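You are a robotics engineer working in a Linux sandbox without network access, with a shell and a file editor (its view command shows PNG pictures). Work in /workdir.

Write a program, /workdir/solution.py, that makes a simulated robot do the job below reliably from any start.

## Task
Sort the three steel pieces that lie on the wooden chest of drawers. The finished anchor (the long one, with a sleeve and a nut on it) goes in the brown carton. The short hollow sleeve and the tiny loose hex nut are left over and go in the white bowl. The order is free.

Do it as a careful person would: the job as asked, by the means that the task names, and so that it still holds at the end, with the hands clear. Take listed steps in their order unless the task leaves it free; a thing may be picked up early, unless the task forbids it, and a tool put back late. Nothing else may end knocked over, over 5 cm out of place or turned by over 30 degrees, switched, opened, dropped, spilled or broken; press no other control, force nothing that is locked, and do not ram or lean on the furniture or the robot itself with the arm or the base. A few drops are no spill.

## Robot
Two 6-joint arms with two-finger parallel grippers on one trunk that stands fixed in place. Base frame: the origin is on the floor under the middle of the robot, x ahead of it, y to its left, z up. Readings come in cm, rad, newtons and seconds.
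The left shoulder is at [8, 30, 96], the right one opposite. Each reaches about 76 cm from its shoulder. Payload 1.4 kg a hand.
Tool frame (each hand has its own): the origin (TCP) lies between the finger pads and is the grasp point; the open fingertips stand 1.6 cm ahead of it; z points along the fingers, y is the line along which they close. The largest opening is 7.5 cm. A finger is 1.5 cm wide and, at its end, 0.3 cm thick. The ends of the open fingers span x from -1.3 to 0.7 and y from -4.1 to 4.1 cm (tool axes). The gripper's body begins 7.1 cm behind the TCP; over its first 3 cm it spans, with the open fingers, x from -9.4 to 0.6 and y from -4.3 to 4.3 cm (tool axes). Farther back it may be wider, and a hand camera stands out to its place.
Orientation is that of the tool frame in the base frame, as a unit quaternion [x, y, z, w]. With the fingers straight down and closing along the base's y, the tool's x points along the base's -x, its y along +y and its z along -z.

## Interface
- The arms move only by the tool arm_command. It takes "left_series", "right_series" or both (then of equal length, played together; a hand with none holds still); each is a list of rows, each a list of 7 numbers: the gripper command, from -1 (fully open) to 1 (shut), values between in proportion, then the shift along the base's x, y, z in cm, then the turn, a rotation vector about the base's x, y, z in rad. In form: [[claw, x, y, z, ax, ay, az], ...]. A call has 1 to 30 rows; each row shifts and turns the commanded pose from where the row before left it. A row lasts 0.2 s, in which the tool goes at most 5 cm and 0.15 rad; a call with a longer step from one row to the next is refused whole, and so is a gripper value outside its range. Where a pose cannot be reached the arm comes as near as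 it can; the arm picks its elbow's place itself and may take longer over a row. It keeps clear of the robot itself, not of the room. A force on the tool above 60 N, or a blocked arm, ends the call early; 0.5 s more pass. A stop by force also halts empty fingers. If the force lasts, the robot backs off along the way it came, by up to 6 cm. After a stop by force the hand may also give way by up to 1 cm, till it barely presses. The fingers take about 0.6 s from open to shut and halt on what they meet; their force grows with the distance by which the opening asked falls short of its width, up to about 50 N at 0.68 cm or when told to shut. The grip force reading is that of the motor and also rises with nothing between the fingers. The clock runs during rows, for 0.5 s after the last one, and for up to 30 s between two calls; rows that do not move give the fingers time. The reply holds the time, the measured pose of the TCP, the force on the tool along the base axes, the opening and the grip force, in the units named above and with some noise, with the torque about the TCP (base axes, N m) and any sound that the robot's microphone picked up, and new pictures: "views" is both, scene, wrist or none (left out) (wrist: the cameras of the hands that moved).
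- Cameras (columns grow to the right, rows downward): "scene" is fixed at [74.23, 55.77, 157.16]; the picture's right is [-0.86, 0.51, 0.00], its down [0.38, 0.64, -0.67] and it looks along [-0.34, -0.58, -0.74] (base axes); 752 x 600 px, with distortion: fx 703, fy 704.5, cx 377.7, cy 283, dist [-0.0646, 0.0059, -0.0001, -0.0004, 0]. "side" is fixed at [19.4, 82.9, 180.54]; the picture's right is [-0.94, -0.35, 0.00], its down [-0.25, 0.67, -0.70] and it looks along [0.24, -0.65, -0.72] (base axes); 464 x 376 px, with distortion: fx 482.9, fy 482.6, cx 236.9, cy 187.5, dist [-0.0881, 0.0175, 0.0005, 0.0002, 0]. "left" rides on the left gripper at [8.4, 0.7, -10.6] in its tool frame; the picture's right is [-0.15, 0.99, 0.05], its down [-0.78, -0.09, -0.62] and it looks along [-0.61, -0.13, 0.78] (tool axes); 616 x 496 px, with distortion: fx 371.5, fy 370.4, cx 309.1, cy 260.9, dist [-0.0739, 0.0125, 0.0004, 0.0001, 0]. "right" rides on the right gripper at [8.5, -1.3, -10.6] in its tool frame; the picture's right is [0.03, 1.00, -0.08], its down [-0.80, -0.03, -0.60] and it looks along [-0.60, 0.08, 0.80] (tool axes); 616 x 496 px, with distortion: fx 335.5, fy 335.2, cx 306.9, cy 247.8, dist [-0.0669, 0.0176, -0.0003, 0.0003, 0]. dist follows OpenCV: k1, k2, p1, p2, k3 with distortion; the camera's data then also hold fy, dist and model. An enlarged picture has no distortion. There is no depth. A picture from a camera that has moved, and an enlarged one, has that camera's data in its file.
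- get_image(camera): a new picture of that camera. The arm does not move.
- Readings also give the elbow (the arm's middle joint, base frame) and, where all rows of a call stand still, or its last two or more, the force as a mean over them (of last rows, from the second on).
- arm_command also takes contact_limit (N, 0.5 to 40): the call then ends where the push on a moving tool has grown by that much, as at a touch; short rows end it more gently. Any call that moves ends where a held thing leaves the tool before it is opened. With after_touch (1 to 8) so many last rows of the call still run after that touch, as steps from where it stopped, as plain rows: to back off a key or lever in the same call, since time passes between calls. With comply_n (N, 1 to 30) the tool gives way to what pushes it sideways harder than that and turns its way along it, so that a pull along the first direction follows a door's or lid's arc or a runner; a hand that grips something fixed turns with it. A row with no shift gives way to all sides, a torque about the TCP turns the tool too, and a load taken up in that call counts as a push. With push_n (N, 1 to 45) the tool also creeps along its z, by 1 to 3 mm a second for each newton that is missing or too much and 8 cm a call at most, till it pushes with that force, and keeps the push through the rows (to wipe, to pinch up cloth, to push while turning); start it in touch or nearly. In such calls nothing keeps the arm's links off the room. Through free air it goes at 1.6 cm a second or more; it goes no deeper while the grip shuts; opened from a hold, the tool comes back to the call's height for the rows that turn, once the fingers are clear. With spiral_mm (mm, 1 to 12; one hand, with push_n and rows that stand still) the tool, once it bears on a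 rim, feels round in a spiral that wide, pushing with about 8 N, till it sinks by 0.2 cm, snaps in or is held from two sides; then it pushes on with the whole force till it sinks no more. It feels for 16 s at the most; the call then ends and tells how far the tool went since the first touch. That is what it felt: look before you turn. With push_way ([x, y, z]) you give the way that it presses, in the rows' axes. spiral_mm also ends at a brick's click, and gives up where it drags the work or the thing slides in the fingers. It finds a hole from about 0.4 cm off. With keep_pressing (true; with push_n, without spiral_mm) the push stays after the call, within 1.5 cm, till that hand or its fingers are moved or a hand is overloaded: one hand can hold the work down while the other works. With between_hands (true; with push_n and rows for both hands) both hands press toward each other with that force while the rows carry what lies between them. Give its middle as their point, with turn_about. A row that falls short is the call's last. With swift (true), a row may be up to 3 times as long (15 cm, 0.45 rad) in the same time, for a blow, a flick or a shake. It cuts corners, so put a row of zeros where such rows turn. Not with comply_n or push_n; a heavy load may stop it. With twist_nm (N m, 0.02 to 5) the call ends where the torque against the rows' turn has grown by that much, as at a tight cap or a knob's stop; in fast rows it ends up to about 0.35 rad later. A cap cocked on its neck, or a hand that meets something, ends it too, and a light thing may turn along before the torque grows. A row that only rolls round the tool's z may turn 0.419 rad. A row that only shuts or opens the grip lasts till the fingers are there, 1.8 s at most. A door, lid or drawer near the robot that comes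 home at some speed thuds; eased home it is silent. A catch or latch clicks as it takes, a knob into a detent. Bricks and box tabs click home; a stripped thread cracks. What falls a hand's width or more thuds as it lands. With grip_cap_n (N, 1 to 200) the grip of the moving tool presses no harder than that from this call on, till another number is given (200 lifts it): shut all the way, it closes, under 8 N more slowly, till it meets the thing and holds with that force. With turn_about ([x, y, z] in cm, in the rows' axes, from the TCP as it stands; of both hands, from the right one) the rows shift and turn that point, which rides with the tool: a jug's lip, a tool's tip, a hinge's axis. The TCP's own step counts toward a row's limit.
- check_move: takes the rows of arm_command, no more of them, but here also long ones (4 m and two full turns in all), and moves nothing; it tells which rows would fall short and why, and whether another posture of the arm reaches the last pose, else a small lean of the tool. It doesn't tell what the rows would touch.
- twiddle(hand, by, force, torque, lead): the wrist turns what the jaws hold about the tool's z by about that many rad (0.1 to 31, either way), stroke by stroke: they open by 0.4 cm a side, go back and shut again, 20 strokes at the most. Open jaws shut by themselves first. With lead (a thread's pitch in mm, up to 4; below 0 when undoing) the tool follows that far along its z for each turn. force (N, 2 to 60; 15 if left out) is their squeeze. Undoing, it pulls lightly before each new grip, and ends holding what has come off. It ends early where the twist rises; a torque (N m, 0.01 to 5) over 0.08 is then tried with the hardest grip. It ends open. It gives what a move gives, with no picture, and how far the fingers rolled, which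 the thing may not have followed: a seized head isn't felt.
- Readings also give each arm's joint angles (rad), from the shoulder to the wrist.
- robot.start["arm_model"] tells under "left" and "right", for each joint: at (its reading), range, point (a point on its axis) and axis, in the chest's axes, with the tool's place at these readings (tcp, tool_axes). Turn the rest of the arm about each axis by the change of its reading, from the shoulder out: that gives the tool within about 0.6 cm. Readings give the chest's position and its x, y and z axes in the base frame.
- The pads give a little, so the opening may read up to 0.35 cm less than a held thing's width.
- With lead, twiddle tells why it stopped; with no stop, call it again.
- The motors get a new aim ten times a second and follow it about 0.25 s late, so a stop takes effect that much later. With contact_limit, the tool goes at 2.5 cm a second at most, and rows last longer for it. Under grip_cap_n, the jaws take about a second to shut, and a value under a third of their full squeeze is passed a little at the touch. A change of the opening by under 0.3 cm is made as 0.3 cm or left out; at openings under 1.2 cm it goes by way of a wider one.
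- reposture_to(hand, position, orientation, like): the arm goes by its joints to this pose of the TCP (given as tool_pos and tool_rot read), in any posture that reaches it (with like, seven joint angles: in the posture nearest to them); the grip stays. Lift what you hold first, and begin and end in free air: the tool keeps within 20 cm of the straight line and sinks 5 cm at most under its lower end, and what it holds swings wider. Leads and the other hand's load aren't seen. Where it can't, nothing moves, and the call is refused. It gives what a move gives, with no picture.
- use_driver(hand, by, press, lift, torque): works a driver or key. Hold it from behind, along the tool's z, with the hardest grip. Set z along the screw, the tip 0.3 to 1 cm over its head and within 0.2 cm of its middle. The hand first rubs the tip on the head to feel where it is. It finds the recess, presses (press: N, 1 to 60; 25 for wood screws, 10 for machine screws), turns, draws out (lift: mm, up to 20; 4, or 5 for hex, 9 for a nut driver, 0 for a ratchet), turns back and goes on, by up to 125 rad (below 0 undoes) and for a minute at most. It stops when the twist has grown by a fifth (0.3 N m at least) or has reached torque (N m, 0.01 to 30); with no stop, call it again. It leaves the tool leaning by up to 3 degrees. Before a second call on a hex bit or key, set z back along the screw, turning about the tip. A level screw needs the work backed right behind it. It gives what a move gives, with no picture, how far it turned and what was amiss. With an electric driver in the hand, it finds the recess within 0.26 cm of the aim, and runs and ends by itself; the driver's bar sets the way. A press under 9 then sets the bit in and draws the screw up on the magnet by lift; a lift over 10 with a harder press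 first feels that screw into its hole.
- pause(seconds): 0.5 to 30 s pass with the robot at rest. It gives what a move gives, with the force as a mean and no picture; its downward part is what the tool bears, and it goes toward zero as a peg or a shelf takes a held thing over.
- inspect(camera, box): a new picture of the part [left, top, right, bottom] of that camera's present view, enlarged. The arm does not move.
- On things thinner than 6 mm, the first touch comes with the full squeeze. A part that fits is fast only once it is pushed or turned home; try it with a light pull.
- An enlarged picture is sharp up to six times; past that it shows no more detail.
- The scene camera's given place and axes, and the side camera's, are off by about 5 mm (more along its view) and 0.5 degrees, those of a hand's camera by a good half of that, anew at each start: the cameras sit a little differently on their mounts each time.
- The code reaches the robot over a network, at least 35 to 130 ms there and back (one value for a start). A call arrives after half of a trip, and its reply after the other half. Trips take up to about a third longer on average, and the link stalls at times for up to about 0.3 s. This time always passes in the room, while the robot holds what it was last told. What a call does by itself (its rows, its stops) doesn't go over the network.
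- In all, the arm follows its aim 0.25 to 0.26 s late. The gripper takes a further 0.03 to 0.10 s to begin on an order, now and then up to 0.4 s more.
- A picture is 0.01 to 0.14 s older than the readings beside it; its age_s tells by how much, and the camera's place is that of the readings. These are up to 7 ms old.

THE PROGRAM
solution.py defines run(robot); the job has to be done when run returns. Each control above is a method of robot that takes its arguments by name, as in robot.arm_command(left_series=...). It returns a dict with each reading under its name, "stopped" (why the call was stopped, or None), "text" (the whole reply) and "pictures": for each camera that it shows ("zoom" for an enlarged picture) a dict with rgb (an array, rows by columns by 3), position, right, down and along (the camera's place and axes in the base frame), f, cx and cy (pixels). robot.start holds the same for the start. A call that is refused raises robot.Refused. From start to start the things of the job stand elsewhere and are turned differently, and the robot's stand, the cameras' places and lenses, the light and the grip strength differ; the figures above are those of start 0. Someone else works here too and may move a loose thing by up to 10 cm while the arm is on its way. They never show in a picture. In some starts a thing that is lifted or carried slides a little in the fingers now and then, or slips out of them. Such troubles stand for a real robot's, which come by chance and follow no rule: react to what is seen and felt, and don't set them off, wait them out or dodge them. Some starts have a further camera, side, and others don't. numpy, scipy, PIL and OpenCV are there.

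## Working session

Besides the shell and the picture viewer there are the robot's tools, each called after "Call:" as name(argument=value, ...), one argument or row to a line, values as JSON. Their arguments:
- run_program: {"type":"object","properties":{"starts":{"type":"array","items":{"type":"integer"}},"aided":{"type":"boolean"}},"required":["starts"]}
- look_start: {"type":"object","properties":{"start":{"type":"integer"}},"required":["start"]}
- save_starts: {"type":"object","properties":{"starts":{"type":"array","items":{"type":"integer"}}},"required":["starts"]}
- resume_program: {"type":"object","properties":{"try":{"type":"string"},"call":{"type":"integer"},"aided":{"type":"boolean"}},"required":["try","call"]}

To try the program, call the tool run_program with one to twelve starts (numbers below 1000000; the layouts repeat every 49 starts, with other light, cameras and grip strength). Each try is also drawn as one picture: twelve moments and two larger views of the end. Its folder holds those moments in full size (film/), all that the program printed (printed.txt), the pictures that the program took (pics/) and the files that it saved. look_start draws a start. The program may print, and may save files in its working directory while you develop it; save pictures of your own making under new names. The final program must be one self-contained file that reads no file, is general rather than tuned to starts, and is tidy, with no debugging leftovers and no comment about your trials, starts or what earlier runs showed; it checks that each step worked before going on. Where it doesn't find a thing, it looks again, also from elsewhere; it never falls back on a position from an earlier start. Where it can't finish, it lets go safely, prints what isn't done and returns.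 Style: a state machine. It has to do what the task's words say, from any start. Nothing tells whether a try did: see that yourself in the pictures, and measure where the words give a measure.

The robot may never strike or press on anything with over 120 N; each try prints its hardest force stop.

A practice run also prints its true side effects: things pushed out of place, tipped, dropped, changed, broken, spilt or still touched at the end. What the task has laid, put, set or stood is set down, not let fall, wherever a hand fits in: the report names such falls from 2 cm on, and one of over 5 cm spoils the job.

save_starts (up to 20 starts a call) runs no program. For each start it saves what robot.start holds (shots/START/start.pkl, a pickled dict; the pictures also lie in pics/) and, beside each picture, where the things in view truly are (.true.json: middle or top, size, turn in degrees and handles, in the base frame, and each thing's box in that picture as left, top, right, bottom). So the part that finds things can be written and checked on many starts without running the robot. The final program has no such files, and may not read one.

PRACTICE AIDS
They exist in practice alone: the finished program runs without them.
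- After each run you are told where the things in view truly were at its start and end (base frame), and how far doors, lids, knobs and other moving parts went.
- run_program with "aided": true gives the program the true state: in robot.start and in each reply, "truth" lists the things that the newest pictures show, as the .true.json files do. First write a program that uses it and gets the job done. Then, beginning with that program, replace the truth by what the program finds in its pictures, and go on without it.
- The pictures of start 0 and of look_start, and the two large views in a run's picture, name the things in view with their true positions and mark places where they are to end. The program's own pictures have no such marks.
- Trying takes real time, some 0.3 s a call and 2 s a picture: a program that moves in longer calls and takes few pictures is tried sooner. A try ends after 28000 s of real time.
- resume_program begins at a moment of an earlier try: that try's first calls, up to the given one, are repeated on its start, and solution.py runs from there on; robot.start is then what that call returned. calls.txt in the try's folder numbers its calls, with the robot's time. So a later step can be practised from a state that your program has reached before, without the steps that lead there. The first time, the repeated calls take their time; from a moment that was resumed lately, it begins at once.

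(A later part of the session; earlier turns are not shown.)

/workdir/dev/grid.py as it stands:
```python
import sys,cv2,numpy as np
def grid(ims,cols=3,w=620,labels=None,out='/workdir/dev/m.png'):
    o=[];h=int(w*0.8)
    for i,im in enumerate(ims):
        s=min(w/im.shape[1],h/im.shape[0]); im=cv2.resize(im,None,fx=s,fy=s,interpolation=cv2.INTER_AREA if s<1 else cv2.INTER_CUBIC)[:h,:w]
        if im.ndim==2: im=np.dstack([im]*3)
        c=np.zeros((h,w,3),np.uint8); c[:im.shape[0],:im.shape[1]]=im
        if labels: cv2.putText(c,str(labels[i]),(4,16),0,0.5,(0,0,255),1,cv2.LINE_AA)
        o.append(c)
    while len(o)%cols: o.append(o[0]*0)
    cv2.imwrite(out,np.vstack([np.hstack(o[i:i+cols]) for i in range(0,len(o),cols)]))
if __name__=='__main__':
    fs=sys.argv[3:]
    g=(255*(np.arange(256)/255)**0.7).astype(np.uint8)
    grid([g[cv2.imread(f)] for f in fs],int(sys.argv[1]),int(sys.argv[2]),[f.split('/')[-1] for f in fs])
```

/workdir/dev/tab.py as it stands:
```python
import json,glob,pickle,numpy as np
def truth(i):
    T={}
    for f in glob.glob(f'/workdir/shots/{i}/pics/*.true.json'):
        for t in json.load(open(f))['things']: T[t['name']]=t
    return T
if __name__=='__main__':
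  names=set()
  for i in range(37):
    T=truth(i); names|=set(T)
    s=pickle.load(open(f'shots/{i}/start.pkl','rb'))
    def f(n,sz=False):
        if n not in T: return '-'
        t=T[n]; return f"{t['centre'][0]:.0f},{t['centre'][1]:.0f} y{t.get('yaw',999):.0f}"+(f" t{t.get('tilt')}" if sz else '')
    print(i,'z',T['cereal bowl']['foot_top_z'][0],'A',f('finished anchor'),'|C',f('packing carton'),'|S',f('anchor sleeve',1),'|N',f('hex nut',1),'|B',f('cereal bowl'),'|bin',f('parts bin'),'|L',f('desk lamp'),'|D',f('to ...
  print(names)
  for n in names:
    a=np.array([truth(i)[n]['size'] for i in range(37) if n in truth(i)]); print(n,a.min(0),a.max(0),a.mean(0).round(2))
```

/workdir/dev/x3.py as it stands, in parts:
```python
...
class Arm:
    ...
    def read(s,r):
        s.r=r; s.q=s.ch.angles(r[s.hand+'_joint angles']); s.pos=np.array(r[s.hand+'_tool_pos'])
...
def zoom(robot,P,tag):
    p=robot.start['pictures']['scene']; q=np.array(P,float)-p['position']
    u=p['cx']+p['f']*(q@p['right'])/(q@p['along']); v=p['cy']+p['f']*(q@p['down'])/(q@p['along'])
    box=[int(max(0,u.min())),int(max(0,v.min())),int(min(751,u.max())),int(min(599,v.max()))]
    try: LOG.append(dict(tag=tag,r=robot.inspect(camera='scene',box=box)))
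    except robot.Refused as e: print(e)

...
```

```bash
cd /workdir; mkdir -p dev/src; cat > dev/src/00_head.py <<'E'
"""Sorts three steel pieces: the anchor into the carton, the sleeve and the nut into the bowl.

The scene camera gives a chart of the wood grain on top of the chest. Pictures from the hands are
matched to that chart, which tells where each hand truly is. The containers, the obstacles and the
pieces are fitted as simple solids, the grasps and set-downs are planned against those, and a state
machine (class Job) carries the steps out and checks each of them.

Lengths are in cm and angles in rad, in the base frame unless a name or comment says otherwise.
"""
import copy
from collections import namedtuple
from enum import Enum, auto
from functools import cached_property

import cv2
import numpy as np
from scipy.optimize import least_squares
from scipy.spatial.transform import Rotation

UP = np.array([0.0, 0.0, 1.0])


# ---------------------------------------------------------------------------------------------
# Geometry and image helpers
# ---------------------------------------------------------------------------------------------

def spin(axis, angle):
    """Rotation matrices about the coordinate axis 0, 1 or 2."""
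    angle = np.asarray(angle, float)
    i, j = (axis + 1) % 3, (axis + 2) % 3
    matrix = np.zeros(angle.shape + (3, 3))
    matrix[..., axis, axis] = 1
    matrix[..., i, i] = matrix[..., j, j] = np.cos(angle)
    matrix[..., j, i] = np.sin(angle)
    matrix[..., i, j] = -np.sin(angle)
    return matrix


def turn_between(first, second):
    """Rotation vectors that take the orientations `first` to `second`."""
    return Rotation.from_matrix(second @ np.swapaxes(first, -1, -2)).as_rotvec()


def carried(points, pos, rot):
    """Points of a body (n by 3) for each of the body's poses."""
    return pos[..., None, :] + points @ np.swapaxes(rot, -1, -2)


def at_height(xy, z):
    xy = np.asarray(xy, float)
    return np.concatenate([xy, np.broadcast_to(z, xy.shape[:-1])[..., None]], -1)


def circle(count):
    angle = np.arange(count) * 2 * np.pi / count
    return np.stack([np.cos(angle), np.sin(angle)], -1)


def length(vectors):
    return np.sqrt(np.einsum("...i,...i", vectors, vectors))


def blur(image, sigma):
    return cv2.GaussianBlur(np.asarray(image, np.float32), (0, 0), sigma)


def disc(radius):
    return cv2.getStructuringElement(cv2.MORPH_ELLIPSE, (2 * radius + 1,) * 2)


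def sample(image, pixels):
    """The image at a two-dimensional array of pixel positions; zero outside it."""
    where = np.clip(pixels, -9, 9999).astype(np.float32)
    return cv2.remap(np.asarray(image, np.float32), where, None, cv2.INTER_LINEAR)


def minimise(cost, seeds, spread, bounds, rounds, brood=400):
    """Random search that breeds from the best candidates with a shrinking spread."""
    random = np.random.default_rng(0)
    pool, costs = seeds, cost(seeds)
    for shrink in np.geomspace(1, 0.06, rounds):
        best = np.argsort(costs)[:int(4 + 20 * shrink)]
        young = pool[random.choice(best, brood)]
        young = np.clip(young + shrink * spread * random.standard_normal(young.shape), *bounds)
        pool, costs = np.concatenate([pool[best], young]), np.r_[costs[best], cost(young)]
    return pool[costs.argmin()], costs.min()


E
cat > dev/src/10_view.py <<'E'
# ---------------------------------------------------------------------------------------------
# Pictures, and where they were taken from
# ---------------------------------------------------------------------------------------------

class View:
    """A picture with its camera model and colour classes."""

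    def __init__(self, picture):
        self.pos = np.array(picture["position"], float)
        axes = np.array([picture[name] for name in ("right", "down", "along")])
        self.rot = Rotation.from_matrix(axes.T).as_matrix()
        self.focal = np.array([picture["f"], picture.get("fy", picture["f"])], np.float32)
        self.centre = np.array([picture["cx"], picture["cy"]], np.float32)
        self.dist = np.array(picture.get("dist", np.zeros(5)), np.float32)
        self.log = np.log(blur(picture["rgb"], 0.7) + 4)
        self.light = self.log.mean(-1)
        red, green, blue = cv2.split(blur(self.log, 0.8))
        self.warmth = red - blue
        self.yellow = (self.warmth > 0.6) & (2 * green - red - blue > 0.5) & (red - green > -0.15)
        self.brown = (self.warmth > 0.28) & (red - green > 0.02) & ~self.yellow
        self.tone = np.median(self.warmth[self.brown]) if self.brown.any() else 0.55
        self.brown &= self.warmth > self.tone - 0.25
        self.grey = (self.warmth < self.tone - 0.3) & (red - green > -0.3)
        plain = self.brown & (self.warmth < self.tone + 0.25)
        self.wood = cv2.erode(plain.astype(np.uint8), disc(2))
        self.wood_light = np.median(self.light[plain] if plain.any() else self.light)

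    def moved(self, pos, rot):
        other = copy.copy(self)
        other.pos, other.rot = pos, rot
        return other

    def bulge(self, flat):
        square = np.minimum(flat[..., :1] ** 2 + flat[..., 1:] ** 2, 2.5)
        return 1 + square * (self.dist[0] + square * self.dist[1])

    def project(self, points):
        own = (points - self.pos.astype(points.dtype)) @ self.rot.astype(points.dtype)
        flat = own[..., :2] / np.maximum(own[..., 2:], 0.01)
        return self.centre + self.focal * flat * self.bulge(flat)

    def meet(self, pixels, z):
        """Where the rays through the pixels meet the level plane at height z."""
        flat = seen = (np.asarray(pixels) - self.centre) / self.focal
        for _ in range(5):
            flat = seen / self.bulge(flat)
        ray = at_height(flat, 1.0) @ self.rot.T
        return self.pos + ray * (z - self.pos[2]) / np.minimum(ray[..., 2:], -1e-3)

    @cached_property
    def edges(self):
        """Edge strength (0 to 1) times the cosine and sine of twice the gradient's direction."""
        across, down = (cv2.Sobel(self.log, -1, *order, scale=0.125) for order in ((1, 0), (0, 1)))
        xx, yy, xy = (across ** 2).mean(-1), (down ** 2).mean(-1), (across * down).mean(-1)
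        return blur(np.dstack([xx - yy, 2 * xy]) / (xx + yy + 0.045 ** 2)[..., None], 1.0)

    @cached_property
    def pale(self):
        return self.grey & (self.light > self.wood_light - 0.35)

    @cached_property
    def card(self):
        """Cardboard has the hue of the wood, but sharp edges and a shaded inside."""
        inner = cv2.erode(self.brown.astype(np.uint8), disc(4))
        creased = np.clip(5 * blur(length(self.edges) * inner, 9) - 0.3, 0, 1)
        shaded = np.clip(2 * (self.wood_light - self.light - 0.1), 0, 1)
        return self.brown * (creased + shaded) / 2


class Chart:
    """The wood grain on the top of the chest, seen from above."""

    CORNER, SIZE = np.array([28.0, -62.0]), np.array([66.0, 112.0])
    HALF_PATCH = np.array([1.8, 3.0])

    def __init__(self, views, height, cell=0.125):
        self.height, self.cell = height, cell
        shape = (self.SIZE / cell).astype(int)
        xy = self.CORNER + cell * np.moveaxis(np.indices(shape), 0, -1)
        self.points = np.ascontiguousarray(at_height(xy, height), np.float32)
        self.grain, self.known = np.zeros(shape, np.float32), np.zeros(shape, bool)
        self.inward, self.front = np.array([1.0, 0.0]), self.CORNER[0]
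        for view in views:
            self.add(view)

    def depth(self, points):
        """How far the points lie behind the front edge."""
        return points[..., :2] @ self.inward - self.front

    def flatten(self, view):
        """The grain that a view shows, on the chart's grid, and the mask of where it does."""
        pixels = view.project(self.points)
        sharp_range = np.sqrt(0.5 * view.focal[0] * max(view.pos[2] - self.height, 0))
        known = (sample(view.wood, pixels) > 0.99) & (self.depth(self.points) > 0)
        known &= length(self.points - view.pos.astype(np.float32)) < sharp_range
        light = sample(view.light, pixels) * known
        fine, coarse = (blur(light, size / self.cell) / (blur(known, size / self.cell) + 1e-6)
                        for size in (0.12, 0.55))
        return np.clip(fine - coarse, -0.04, 0.04) * known, known

    def add(self, view):
        grain, known = self.flatten(view)
        self.grain = np.where(self.known, self.grain, grain)
        self.known |= known

    def find_front(self, views):
        """The front edge runs along the grain; before it, views and chart no longer agree."""
        agreement = np.zeros_like(self.grain)
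        for grain, known in map(self.flatten, views):
            gain = grain * self.grain - 0.15 * (grain ** 2 + self.grain ** 2)
            agreement += np.sign(blur(gain, 2)) * (known & self.known)
        dx, dy = (slope[agreement > 0] for slope in np.gradient(self.grain))
        angle = np.angle(np.exp(2j * np.arctan2(dy, dx)).sum()) / 2
        self.inward, self.front = np.array([np.cos(angle), np.sin(angle)]), 0.0
        strips = (self.depth(self.points) / self.cell).clip(0).astype(int)
        votes = np.bincount(strips.ravel(), agreement.ravel()) - 60
        self.front = votes.cumsum().argmin() * self.cell
        self.known &= self.depth(self.points) > 0
        self.grain *= self.known

    def matches(self, view, reach):
        """Patches of the view found again within `reach`: from, to, and a weight matrix each."""
        grain, known = self.flatten(view)
        half = np.round(self.HALF_PATCH / self.cell).astype(int)
        size, step, pad = 2 * half + 1, np.round(0.8 * half).astype(int), int(reach / self.cell)
        cover = cv2.blur(known.astype(np.float32), tuple(size[::-1]))
        cover = cover[half[0]:-half[0]:step[0], half[1]:-half[1]:step[1]]
        chart, found = np.pad(self.grain, pad), []
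        for i, j in np.argwhere(cover > 0.65) * step:
            score = cv2.matchTemplate(chart[i:i + size[0] + 2 * pad, j:j + size[1] + 2 * pad],
                                      grain[i:i + size[0], j:j + size[1]], cv2.TM_CCORR_NORMED)
            a, b = np.unravel_index(score.argmax(), score.shape)
            if score[a, b] < 0.45 or not (0 < a < 2 * pad and 0 < b < 2 * pad):
                continue
            peak = score[a - 1:a + 2, b - 1:b + 2].astype(float)
            skew = (peak[0, 2] + peak[2, 0] - peak[0, 0] - peak[2, 2]) / 4
            bend = np.array([[peak[:, 1] @ [-1, 2, -1], skew], [skew, peak[1] @ [-1, 2, -1]]])
            if np.linalg.det(bend) < 1e-9:
                continue
            slope = [(peak[2, 1] - peak[0, 1]) / 2, (peak[1, 2] - peak[1, 0]) / 2]
            shift = np.array([a, b]) - pad + np.linalg.solve(bend, slope).clip(-2, 2)
            here = self.points[i + half[0], j + half[1], :2]
            weight = 4 * np.linalg.cholesky(bend / (1.05 - peak[1, 1])).T / self.cell
            found.append((here, here + self.cell * shift, weight))
        return found

    def align(self, view, reach):
        """The view with its camera moved to fit the chart, and how many patches then agree."""
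        found = self.matches(view, reach)
        if len(found) < 10:
            return view, 0
        here, there, weight = map(np.array, zip(*found))
        squeeze = np.array([1, 0.5])  # a match is less sharp along the grain
        _, good = cv2.findHomography(here * squeeze, there * squeeze, cv2.RANSAC, 0.2 + reach / 30)
        if good is None or good.sum() < 10:
            return view, 0
        here, there, weight = (column[good.ravel() > 0] for column in (here, there, weight))
        rays = at_height(here, self.height) - view.pos

        def misfit(change):
            pos, ray = view.pos + change[3:], Rotation.from_rotvec(change[:3]).apply(rays)
            hit = pos[:2] + ray[:, :2] * (self.height - pos[2]) / np.minimum(ray[:, 2:], -1e-3)
            miss = weight @ (hit - there)[..., None]
            return np.r_[miss.ravel(), change[:3] / (0.02 * reach), change[3:] / (0.6 * reach)]

        fit = least_squares(misfit, np.zeros(6), loss="soft_l1", x_scale=[0.03] * 3 + [1] * 3)
        rot = Rotation.from_rotvec(fit.x[:3]).as_matrix() @ view.rot
        agreeing = length(fit.fun[:-6].reshape(-1, 2)) < 2.5
        return view.moved(view.pos + fit.x[3:], rot), agreeing.sum()

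    def register(self, view):
        """The view with its true camera pose, or None if the grain doesn't settle it."""
        for reaches, needed in (((1.2, 0.6), 100), ((4.0, 1.2, 0.6), 100), ((1.2, 0.6, 0.6), 30)):
            fitted = view
            for reach in reaches:
                fitted, count = self.align(fitted, reach)
            if count >= needed and length(turn_between(view.rot, fitted.rot)) < needed / 400:
                return fitted
        return None


def find_height(tiles, views):
    """Height of the top: that at which a hand's view fits the scene camera's. None if none does."""
    eye = tiles[0].pos[2]
    charts = [Chart(tiles, height, 0.2) for height in np.arange(76.0, 97.0, 2.5)]
    for view in views:
        chart, fitted, count = max(((chart, *chart.align(view, 4.0)) for chart in charts),
                                   key=lambda trial: trial[2])
        fitted, count = chart.align(fitted, 1.2)
        if count >= 50:
            return eye + (chart.height - eye) * (view.pos[2] - eye) / (fitted.pos[2] - eye)
    return None


E
cat > dev/src/20_things.py <<'E'
# ---------------------------------------------------------------------------------------------
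# The containers and obstacles
# ---------------------------------------------------------------------------------------------

class Solid:
    """A thing on the top that is found by fitting its edges and colour in several views.

    Its state is x, y, yaw, scale and a stretch of its length and of its height. The model consists
    of `lines` (point, direction, and the side from which it shows) and of `skin` points.
    """

    YAWS = (0.0,)
    STRETCH = 0.0

    def __init__(self, name, colour, size):
        self.name, self.colour, self.nominal = name, colour, np.array(size)
        self.state, self.floor = None, None
        self.lines, self.skin = (np.array(part, np.float32) for part in self.model())

    @property
    def pos(self):
        return at_height(self.state[:2], self.floor)

    @property
    def size(self):
        """Half the length, half the width, and the height."""
        return self.sizes(self.state)

    def sizes(self, states):
        stretch = np.stack([states[..., 4], 0 * states[..., 4], states[..., 5]], -1)
        return self.nominal * states[..., 3:4] * (1 + stretch)

    def local(self, points):
        return (points - self.pos) @ spin(2, self.state[2])

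    def scores(self, states, views):
        """How well each state fits in each view."""
        shape = (spin(2, states[:, 2]) * self.sizes(states)[:, None]).astype(np.float32)
        pos = at_height(states[:, :2], self.floor).astype(np.float32)
        points, skin = carried(self.lines[:, 0], pos, shape), carried(self.skin, pos, shape)
        ahead = carried(self.lines[:, 0] + 0.05 * self.lines[:, 1], pos, shape)
        facing = carried(self.lines[:, 2], 0 * pos, shape)
        scores = []
        for view in views:
            pixels = view.project(points)
            u, v = np.moveaxis(view.project(ahead) - pixels, -1, 0)
            cos, sin = np.moveaxis(sample(view.edges, pixels), -1, 0)
            along = (cos * (v * v - u * u) - sin * 2 * u * v) / (u * u + v * v + 1e-9)
            shown = np.einsum("...i,...i", facing, view.pos.astype(np.float32) - points) > 0
            colour = sample(getattr(view, self.colour), view.project(skin)).mean(1)
            scores.append(((along * shown).sum(1) / shown.sum(1).clip(1) + 0.1) * np.sqrt(colour))
        return np.array(scores)

    def likely_spots(self, views, chart):
        spots = chart.points[::8, ::8].reshape(-1, 3)
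        spots = spots[chart.depth(spots) > 2]
        if self.state is not None:
            spots = spots[length(spots - self.pos) < 14]
        core = spots[:, None] + (self.skin[::3] * self.nominal * [0.5, 0.5, 1]).astype(np.float32)
        votes = sum(sample(getattr(v, self.colour), v.project(core)).mean(1) for v in views)
        return spots[np.argsort(-votes)[:4000 // len(self.YAWS)], :2]

    def fit(self, views, seeds, spread):
        limit = np.array([np.inf, np.inf, np.inf, 0.16, self.STRETCH, self.STRETCH])
        middle = np.array([0, 0, 0, 1, 0, 0])
        state, cost = minimise(lambda states: -self.scores(states, views).sum(0), np.array(seeds),
                               np.array(spread), (middle - limit, middle + limit), 8, 300)
        return state, -cost

    def find(self, views, chart):
        """Looks all over the top; tells whether the thing is now known."""
        self.floor = chart.height
        seeds = [[*spot, yaw, (0.93, 1.0, 1.07)[(i + j) % 3], 0, 0]
                 for i, spot in enumerate(self.likely_spots(views, chart))
                 for j, yaw in enumerate(self.YAWS)]
        state, score = self.fit(views, seeds, [0.8, 0.8, 0.1, 0.06, 0.06, 0.06])
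        state, score = self.fit(views, [state], [0.3, 0.3, 0.04, 0.03, 0.04, 0.04])
        self.score = score
        if score > 0.7:
            self.state = state
        return self.state is not None


class Box(Solid):
    """An open box."""

    YAWS = np.arange(15) * np.pi / 15
    WALL = 0.5

    def model(self):
        lines, skin = [], []
        for out in at_height(circle(4), 0):
            along = np.cross(UP, out)
            inner = 1 - self.WALL / abs(out @ self.nominal)
            for part in np.linspace(-0.75, 0.75, 5):
                foot = out + part * along
                lines += [(foot, along, out), (foot + UP, along, UP),
                          (inner * out + part * along + UP, along, UP)]
                skin += [0.85 * foot + z * UP for z in (0.3, 0.9)]
            lines += [(out + end * along + z * UP, UP, out)
                      for end in (-0.92, 0.92) for z in (0.3, 0.7)]
        return lines, skin

    def inside(self, points):
        """How far the points lie within the outline, seen from above."""
        return (self.size[:2] - abs(self.local(points)[..., :2])).min(-1)

    def distance(self, points):
        own = self.local(points)
        over = abs(own[..., :2]) - self.size[:2]
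        outside = length(over.clip(0)) + np.minimum(over.max(-1), 0)
        beside, above = abs(outside + self.WALL / 2) - self.WALL / 2, own[..., 2] - self.size[2]
        return np.hypot(beside.clip(0), above.clip(0)) + np.minimum(np.maximum(beside, above), 0)


class Bin(Box):
    """A box of no fixed proportions, which the hand keeps out of altogether."""

    STRETCH = 0.2

    def distance(self, points):
        over = abs(self.local(points)) - self.size
        return length(over.clip(0)) + np.minimum(over.max(-1), 0)


class Bowl(Solid):
    YAWS = (0.0,) * 3
    PROFILE = np.array([[0.36, 0.1], [0.56, 0.2], [0.76, 0.42], [0.9, 0.68], [0.98, 0.97]])

    def model(self):
        rim = at_height(circle(40), 0)
        return ([(out + UP, np.cross(UP, out), UP) for out in rim],
                [0.95 * r * out + z * UP for r, z in self.PROFILE[1:] for out in rim[::4]])


class Lamp(Solid):
    """The desk lamp, found by its round foot."""

    YAWS = (0.0,) * 3

    def model(self):
        rim = at_height(circle(32), 0)
        return ([(out, np.cross(UP, out), out) for out in rim]
                + [(out + UP, np.cross(UP, out), -out) for out in rim],
                [r * out + UP for r in (0.5, 0.9) for out in rim[::2]])


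E
cat > dev/t_vis.py <<'E'
import glob,sys,time,pickle
exec(''.join(open(f).read() for f in sorted(glob.glob('/workdir/dev/src/[012]*.py'))))
from tab import truth
from grid import grid
np.set_printoptions(suppress=True,linewidth=200,precision=2)
cv2.setNumThreads(1)
def prep(run):
    L=pickle.load(open(f'{run}/log.pkl','rb')); T=truth(int(run.split('start')[1])%49)
    for e in L:
        for t in e['r'].get('truth',[]): T[t['name']]=t
    h=T['cereal bowl']['foot_top_z'][0]; t=time.time()
    def V(p): v=View(p); v.rgb=p['rgb']; return v
    tiles=[V(e['r']['pictures']['zoom']) for e in L if e['tag']=='tile']
    hv=[V(e['r']['pictures'][e['hand']]) for e in L if e['tag']=='survey']
    fixed=[V(e['r']['pictures'][c]) for e in L[1:] for c in ('scene','side') if c in e['r']['pictures']]
    hh=find_height(tiles,hv); t1=time.time()-t
    ch=Chart(tiles,hh); reg=[ch.register(v) for v in hv]; ok=[v for v in reg if v]
    ch.find_front(ok)
    yaw=T['anchor sleeve']['yaw']+90; s=h/85
    print(run[-7:],'h',h,round(hh-h,2),[None if v is None else round(float(np.degrees(length(turn_between(u.rot,v.rot)))),1) for u,v in zip(hv,reg)],'yaw',yaw,np.degrees(np.arcsin(ch.inward[1])).round(1),'depth',[float((ch.depth(np.array(T[n]['centre']))/s).round(1)) for n in ('anchor sleeve','finished anchor')],round(t1,1),round(time.time()-t,1))
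    return dict(T=T,ch=ch,tiles=tiles,hv=ok,fixed=fixed)
if __name__=='__main__':
    for run in sorted(glob.glob('/workdir/runs/005_*'))[int(sys.argv[1])::2]:
        d=prep(run)
        pickle.dump(dict(T=d['T'],h=d['ch'].height,front=(d['ch'].inward,d['ch'].front),**{k:[dict(rgb=v.rgb,position=v.pos,right=v.rot[:,0],down=v.rot[:,1],along=v.rot[:,2],f=v.focal[0],fy=v.focal[1],cx=v.centre[0],cy=v.centre[1],dist=v.dist) for v in d[k]] for k in ('tiles','hv','fixed')}),open(run+'/prep.pkl','wb'))
E
export OMP_NUM_THREADS=1 OPENBLAS_NUM_THREADS=1; python3 dev/t_vis.py 0 & python3 dev/t_vis.py 1; wait
```

```text
start17 h 88.5 -1.53 [1.5, 1.9, 5.5, 5.2] yaw -6.0 -5.2 depth [9.0, 7.3] 1.6 5.4
start19 h 78.9 0.69 [6.2, 5.7, None, None] yaw -7.0 -6.0 depth [7.1, 5.6] 1.2 3.4
start25 h 91.7 0.87 [2.6, 2.4, None, None] yaw -2.0 -2.1 depth [9.2, 7.2] 1.5 5.9
_start1 h 91.8 -0.53 [2.6, 2.6, None, 4.6] yaw -4.0 -3.0 depth [7.9, 6.4] 1.6 5.1
start18 h 93.3 0.35 [None, None, None, 1.7] yaw 1.0 4.3 depth [-43.0, -42.8] 2.8 8.2
start23 h 81.5 1.53 [4.1, 4.2, 1.9, 2.3] yaw 2.0 2.2 depth [8.2, 6.2] 1.1 3.9
start30 h 91.5 0.44 [1.2, 1.8, 0.6, 0.9] yaw -3.0 -2.1 depth [8.3, 7.2] 1.4 3.1
start36 h 92.1 0.53 [2.9, 2.7, 3.0, 3.1] yaw -5.0 -4.5 depth [10.0, 8.5] 1.4 4.0
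_start5 h 84.0 -0.57 [None, None, 1.8, 1.9] yaw -3.0 -3.2 depth [10.5, 8.5] 1.5 4.2Traceback (most recent call last):
  File "/workdir/dev/t_vis.py", line 24, in <module>
    d=prep(run)
  File "/workdir/dev/t_vis.py", line 17, in prep
    ch=Chart(tiles,hh); reg=[ch.register(v) for v in hv]; ok=[v for v in reg if v]
  File "<string>", line 172, in __init__
  File "<string>", line 190, in add
  File "<string>", line 181, in flatten
TypeError: unsupported operand type(s) for -: 'float' and 'NoneType'
```

```bash
cd /workdir; cat > dev/t_dbg.py <<'E'
from t_vis import *
ims=[]
for s in sys.argv[1:]:
    run=f'/workdir/runs/005_start{s}'
    L=pickle.load(open(f'{run}/log.pkl','rb')); h=truth(int(s)%49)['cereal bowl']['foot_top_z'][0]
    tiles=[View(e['r']['pictures']['zoom']) for e in L if e['tag']=='tile']
    hv=[View(e['r']['pictures'][e['hand']]) for e in L if e['tag']=='survey']
    ch=Chart(tiles,h); o=[]
    for v in hv:
        f=v;c=[]
        for r in (4,1.2,.6,.6): f,n=ch.align(f,r); c.append(int(n))
        o.append((c,np.degrees(length(turn_between(v.rot,f.rot))).round(1).item()))
    print(s,o,[round(float(t.focal[0])) for t in tiles],[round(float(t.tone),2) for t in tiles+hv])
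    g=lambda a:np.clip(128+a*3000,0,255).astype(np.uint8)[::-1,::-1][::1,::1]
    ims.append(np.hstack([g(ch.grain),g(ch.flatten(hv[1])[0]),g(ch.flatten(hv[3])[0])]))
cv2.imwrite('dev/m.png',cv2.resize(np.vstack(ims),None,fx=.7,fy=.7,interpolation=cv2.INTER_AREA))
E
python3 dev/t_dbg.py 18 19 5 31
```

```text
18 [([15, 22, 25, 25], 7.6), ([10, 17, 13, 13], 5.9), ([67, 63, 72, 73], 1.6), ([56, 57, 59, 62], 2.2)] [1152, 1665, 1310, 1844] [0.29, 0.32, 0.29, 0.34, 0.34, 0.34, 0.36, 0.35]
19 [([80, 118, 119, 119], 6.2), ([227, 337, 339, 339], 5.8), ([0, 0, 0, 0], 0.0), ([0, 0, 0, 0], 0.0)] [1981, 1446, 1794, 1623] [0.39, 0.41, 0.4, 0.41, 0.54, 0.52, 0.35, 0.34]
5 [([22, 28, 30, 31], 2.4), ([32, 35, 37, 37], 2.4), ([250, 276, 272, 272], 1.8), ([210, 248, 217, 248], 1.9)] [1695, 1119, 1823, 1232] [0.4, 0.43, 0.41, 0.44, 0.3, 0.3, 0.51, 0.53]
31 [([0, 0, 0, 0], 0.0), ([0, 0, 0, 0], 0.0), ([26, 27, 25, 25], 1.7), ([32, 30, 30, 30], 2.2)] [2308, 1675, 2096, 1885] [0.35, 0.41, 0.35, 0.37, 0.31, 0.31, 0.31, 0.31]
```

View /workdir/dev/m.png

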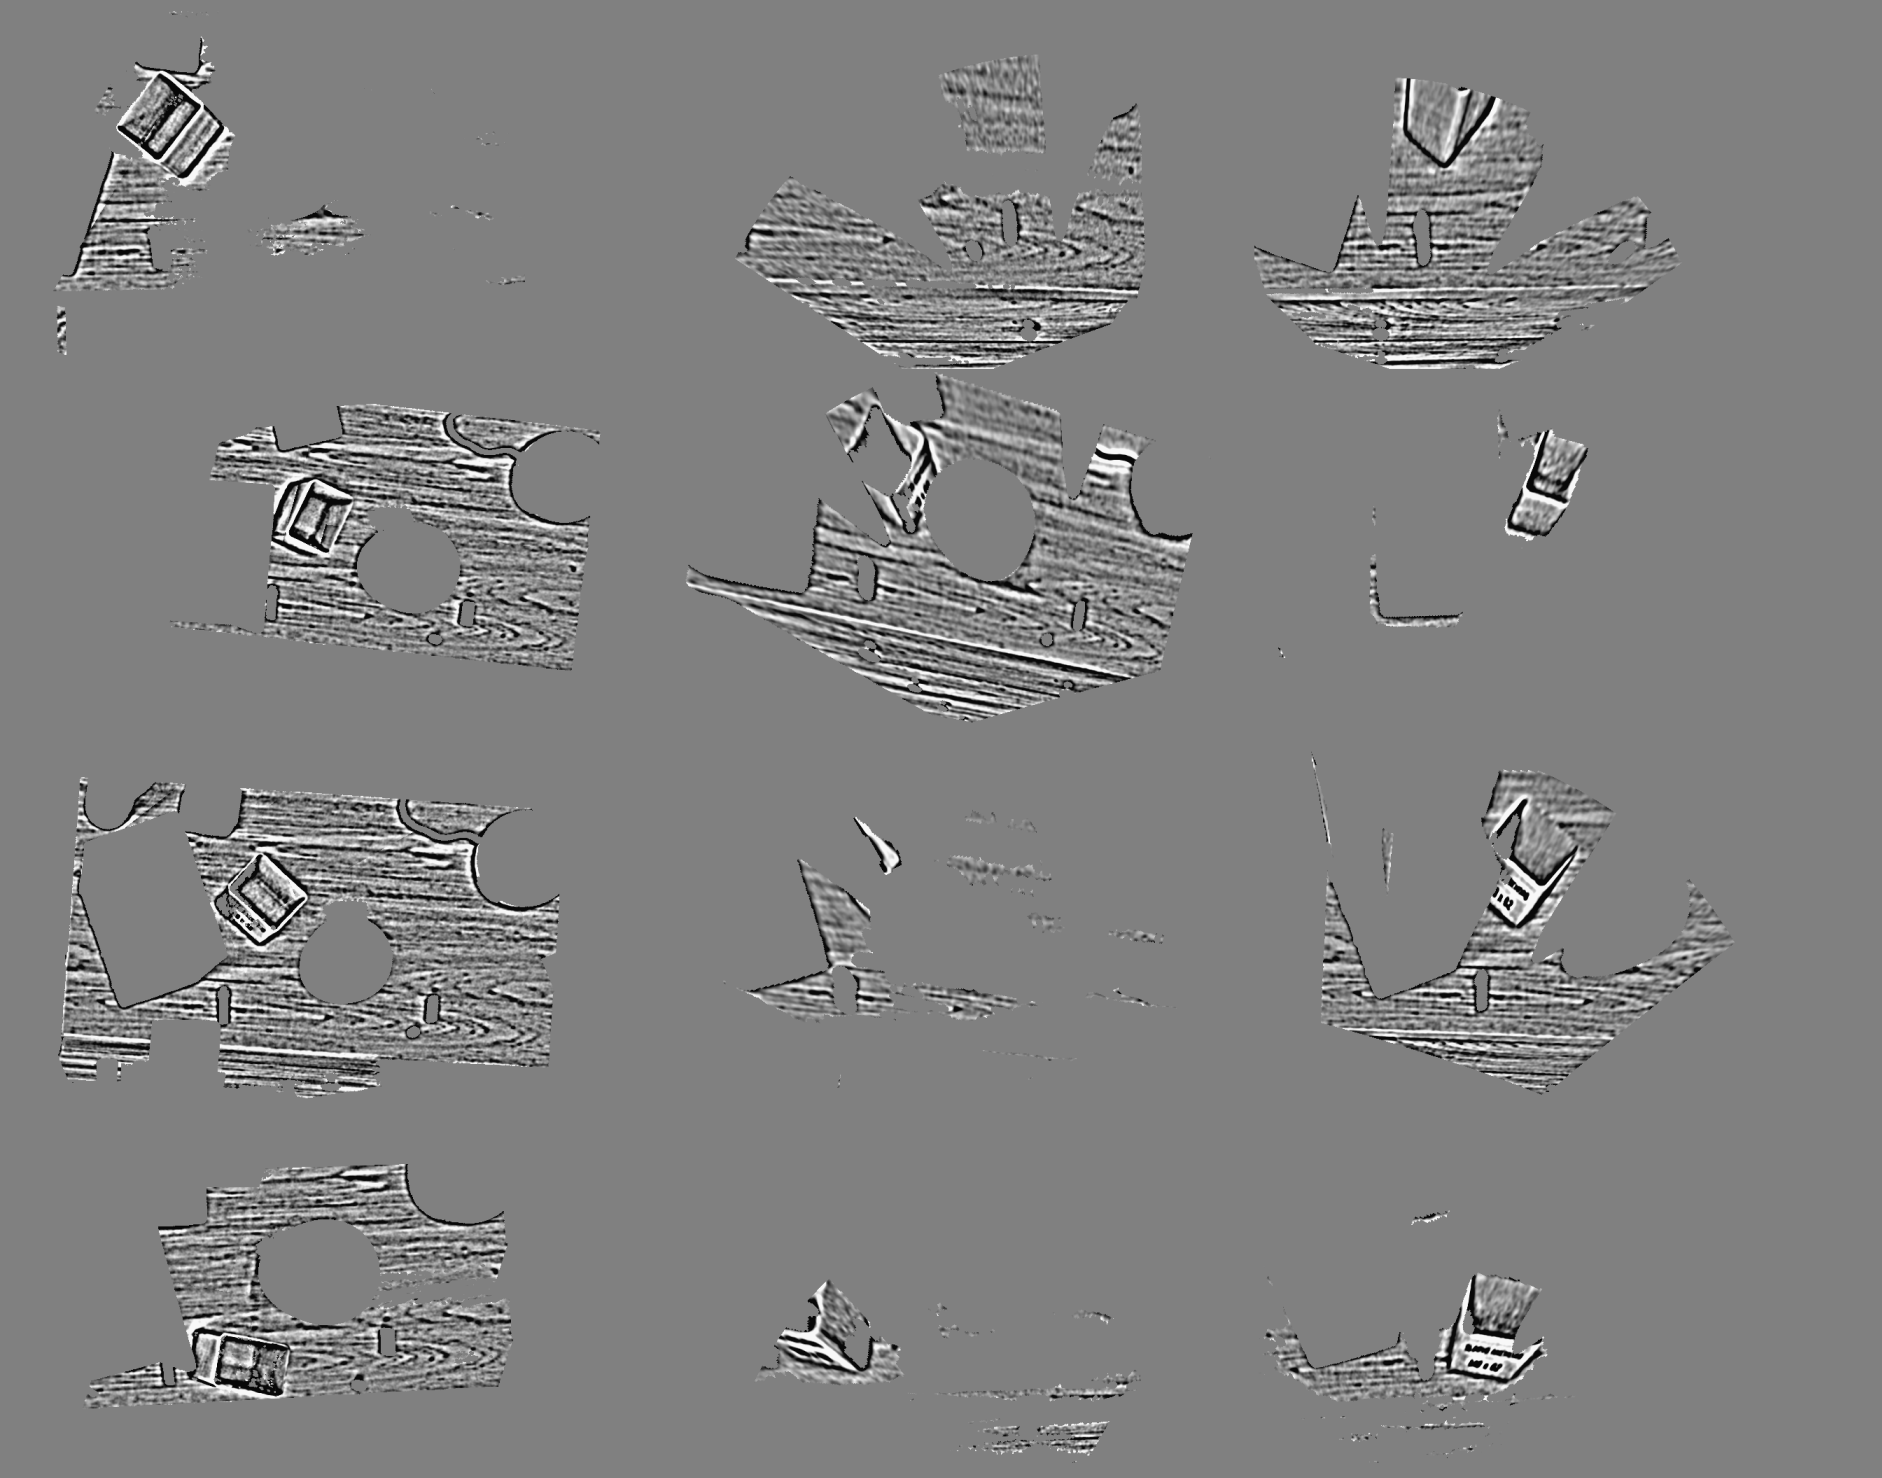

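```bash
cd /workdir; cat > dev/t_col.py <<'E'
from t_vis import *
rows=[]
for run in sorted(glob.glob('/workdir/runs/005_*')):
    L=pickle.load(open(f'{run}/log.pkl','rb'))
    ps=[e['r']['pictures'][c] for e in L[1:] for c in ('scene','side') if c in e['r']['pictures']]+[e['r']['pictures']['zoom'] for e in L if e['tag']=='tile'][3:]+[e['r']['pictures'][e['hand']] for e in L if e['tag']=='survey'][1::2]
    o=[]
    for p in ps:
        l=np.log(blur(p['rgb'],1.2)+2); a=l[...,0]-l[...,2]; b=l[...,1]-(l[...,0]+l[...,2])/2
        H=np.histogram2d(b.ravel(),a.ravel(),[130,360],[[-.2,.67],[-.5,1.9]])[0]
        im=cv2.applyColorMap((np.log1p(H)/8.5*255).clip(0,255).astype(np.uint8),cv2.COLORMAP_INFERNO)
        im[30,::3]=255; im[::3,75]=255; im[::6,150]=255; im[::6,225]=255; im[60,::8]=255; im[0]=128
        cv2.putText(im,run[-2:],(0,15),0,.5,(255,255,255)); o.append(im)
    rows.append(np.hstack(o))
cv2.imwrite('dev/m.png',np.vstack(rows))
E
python3 dev/t_col.py
```

```text
(no output)
```

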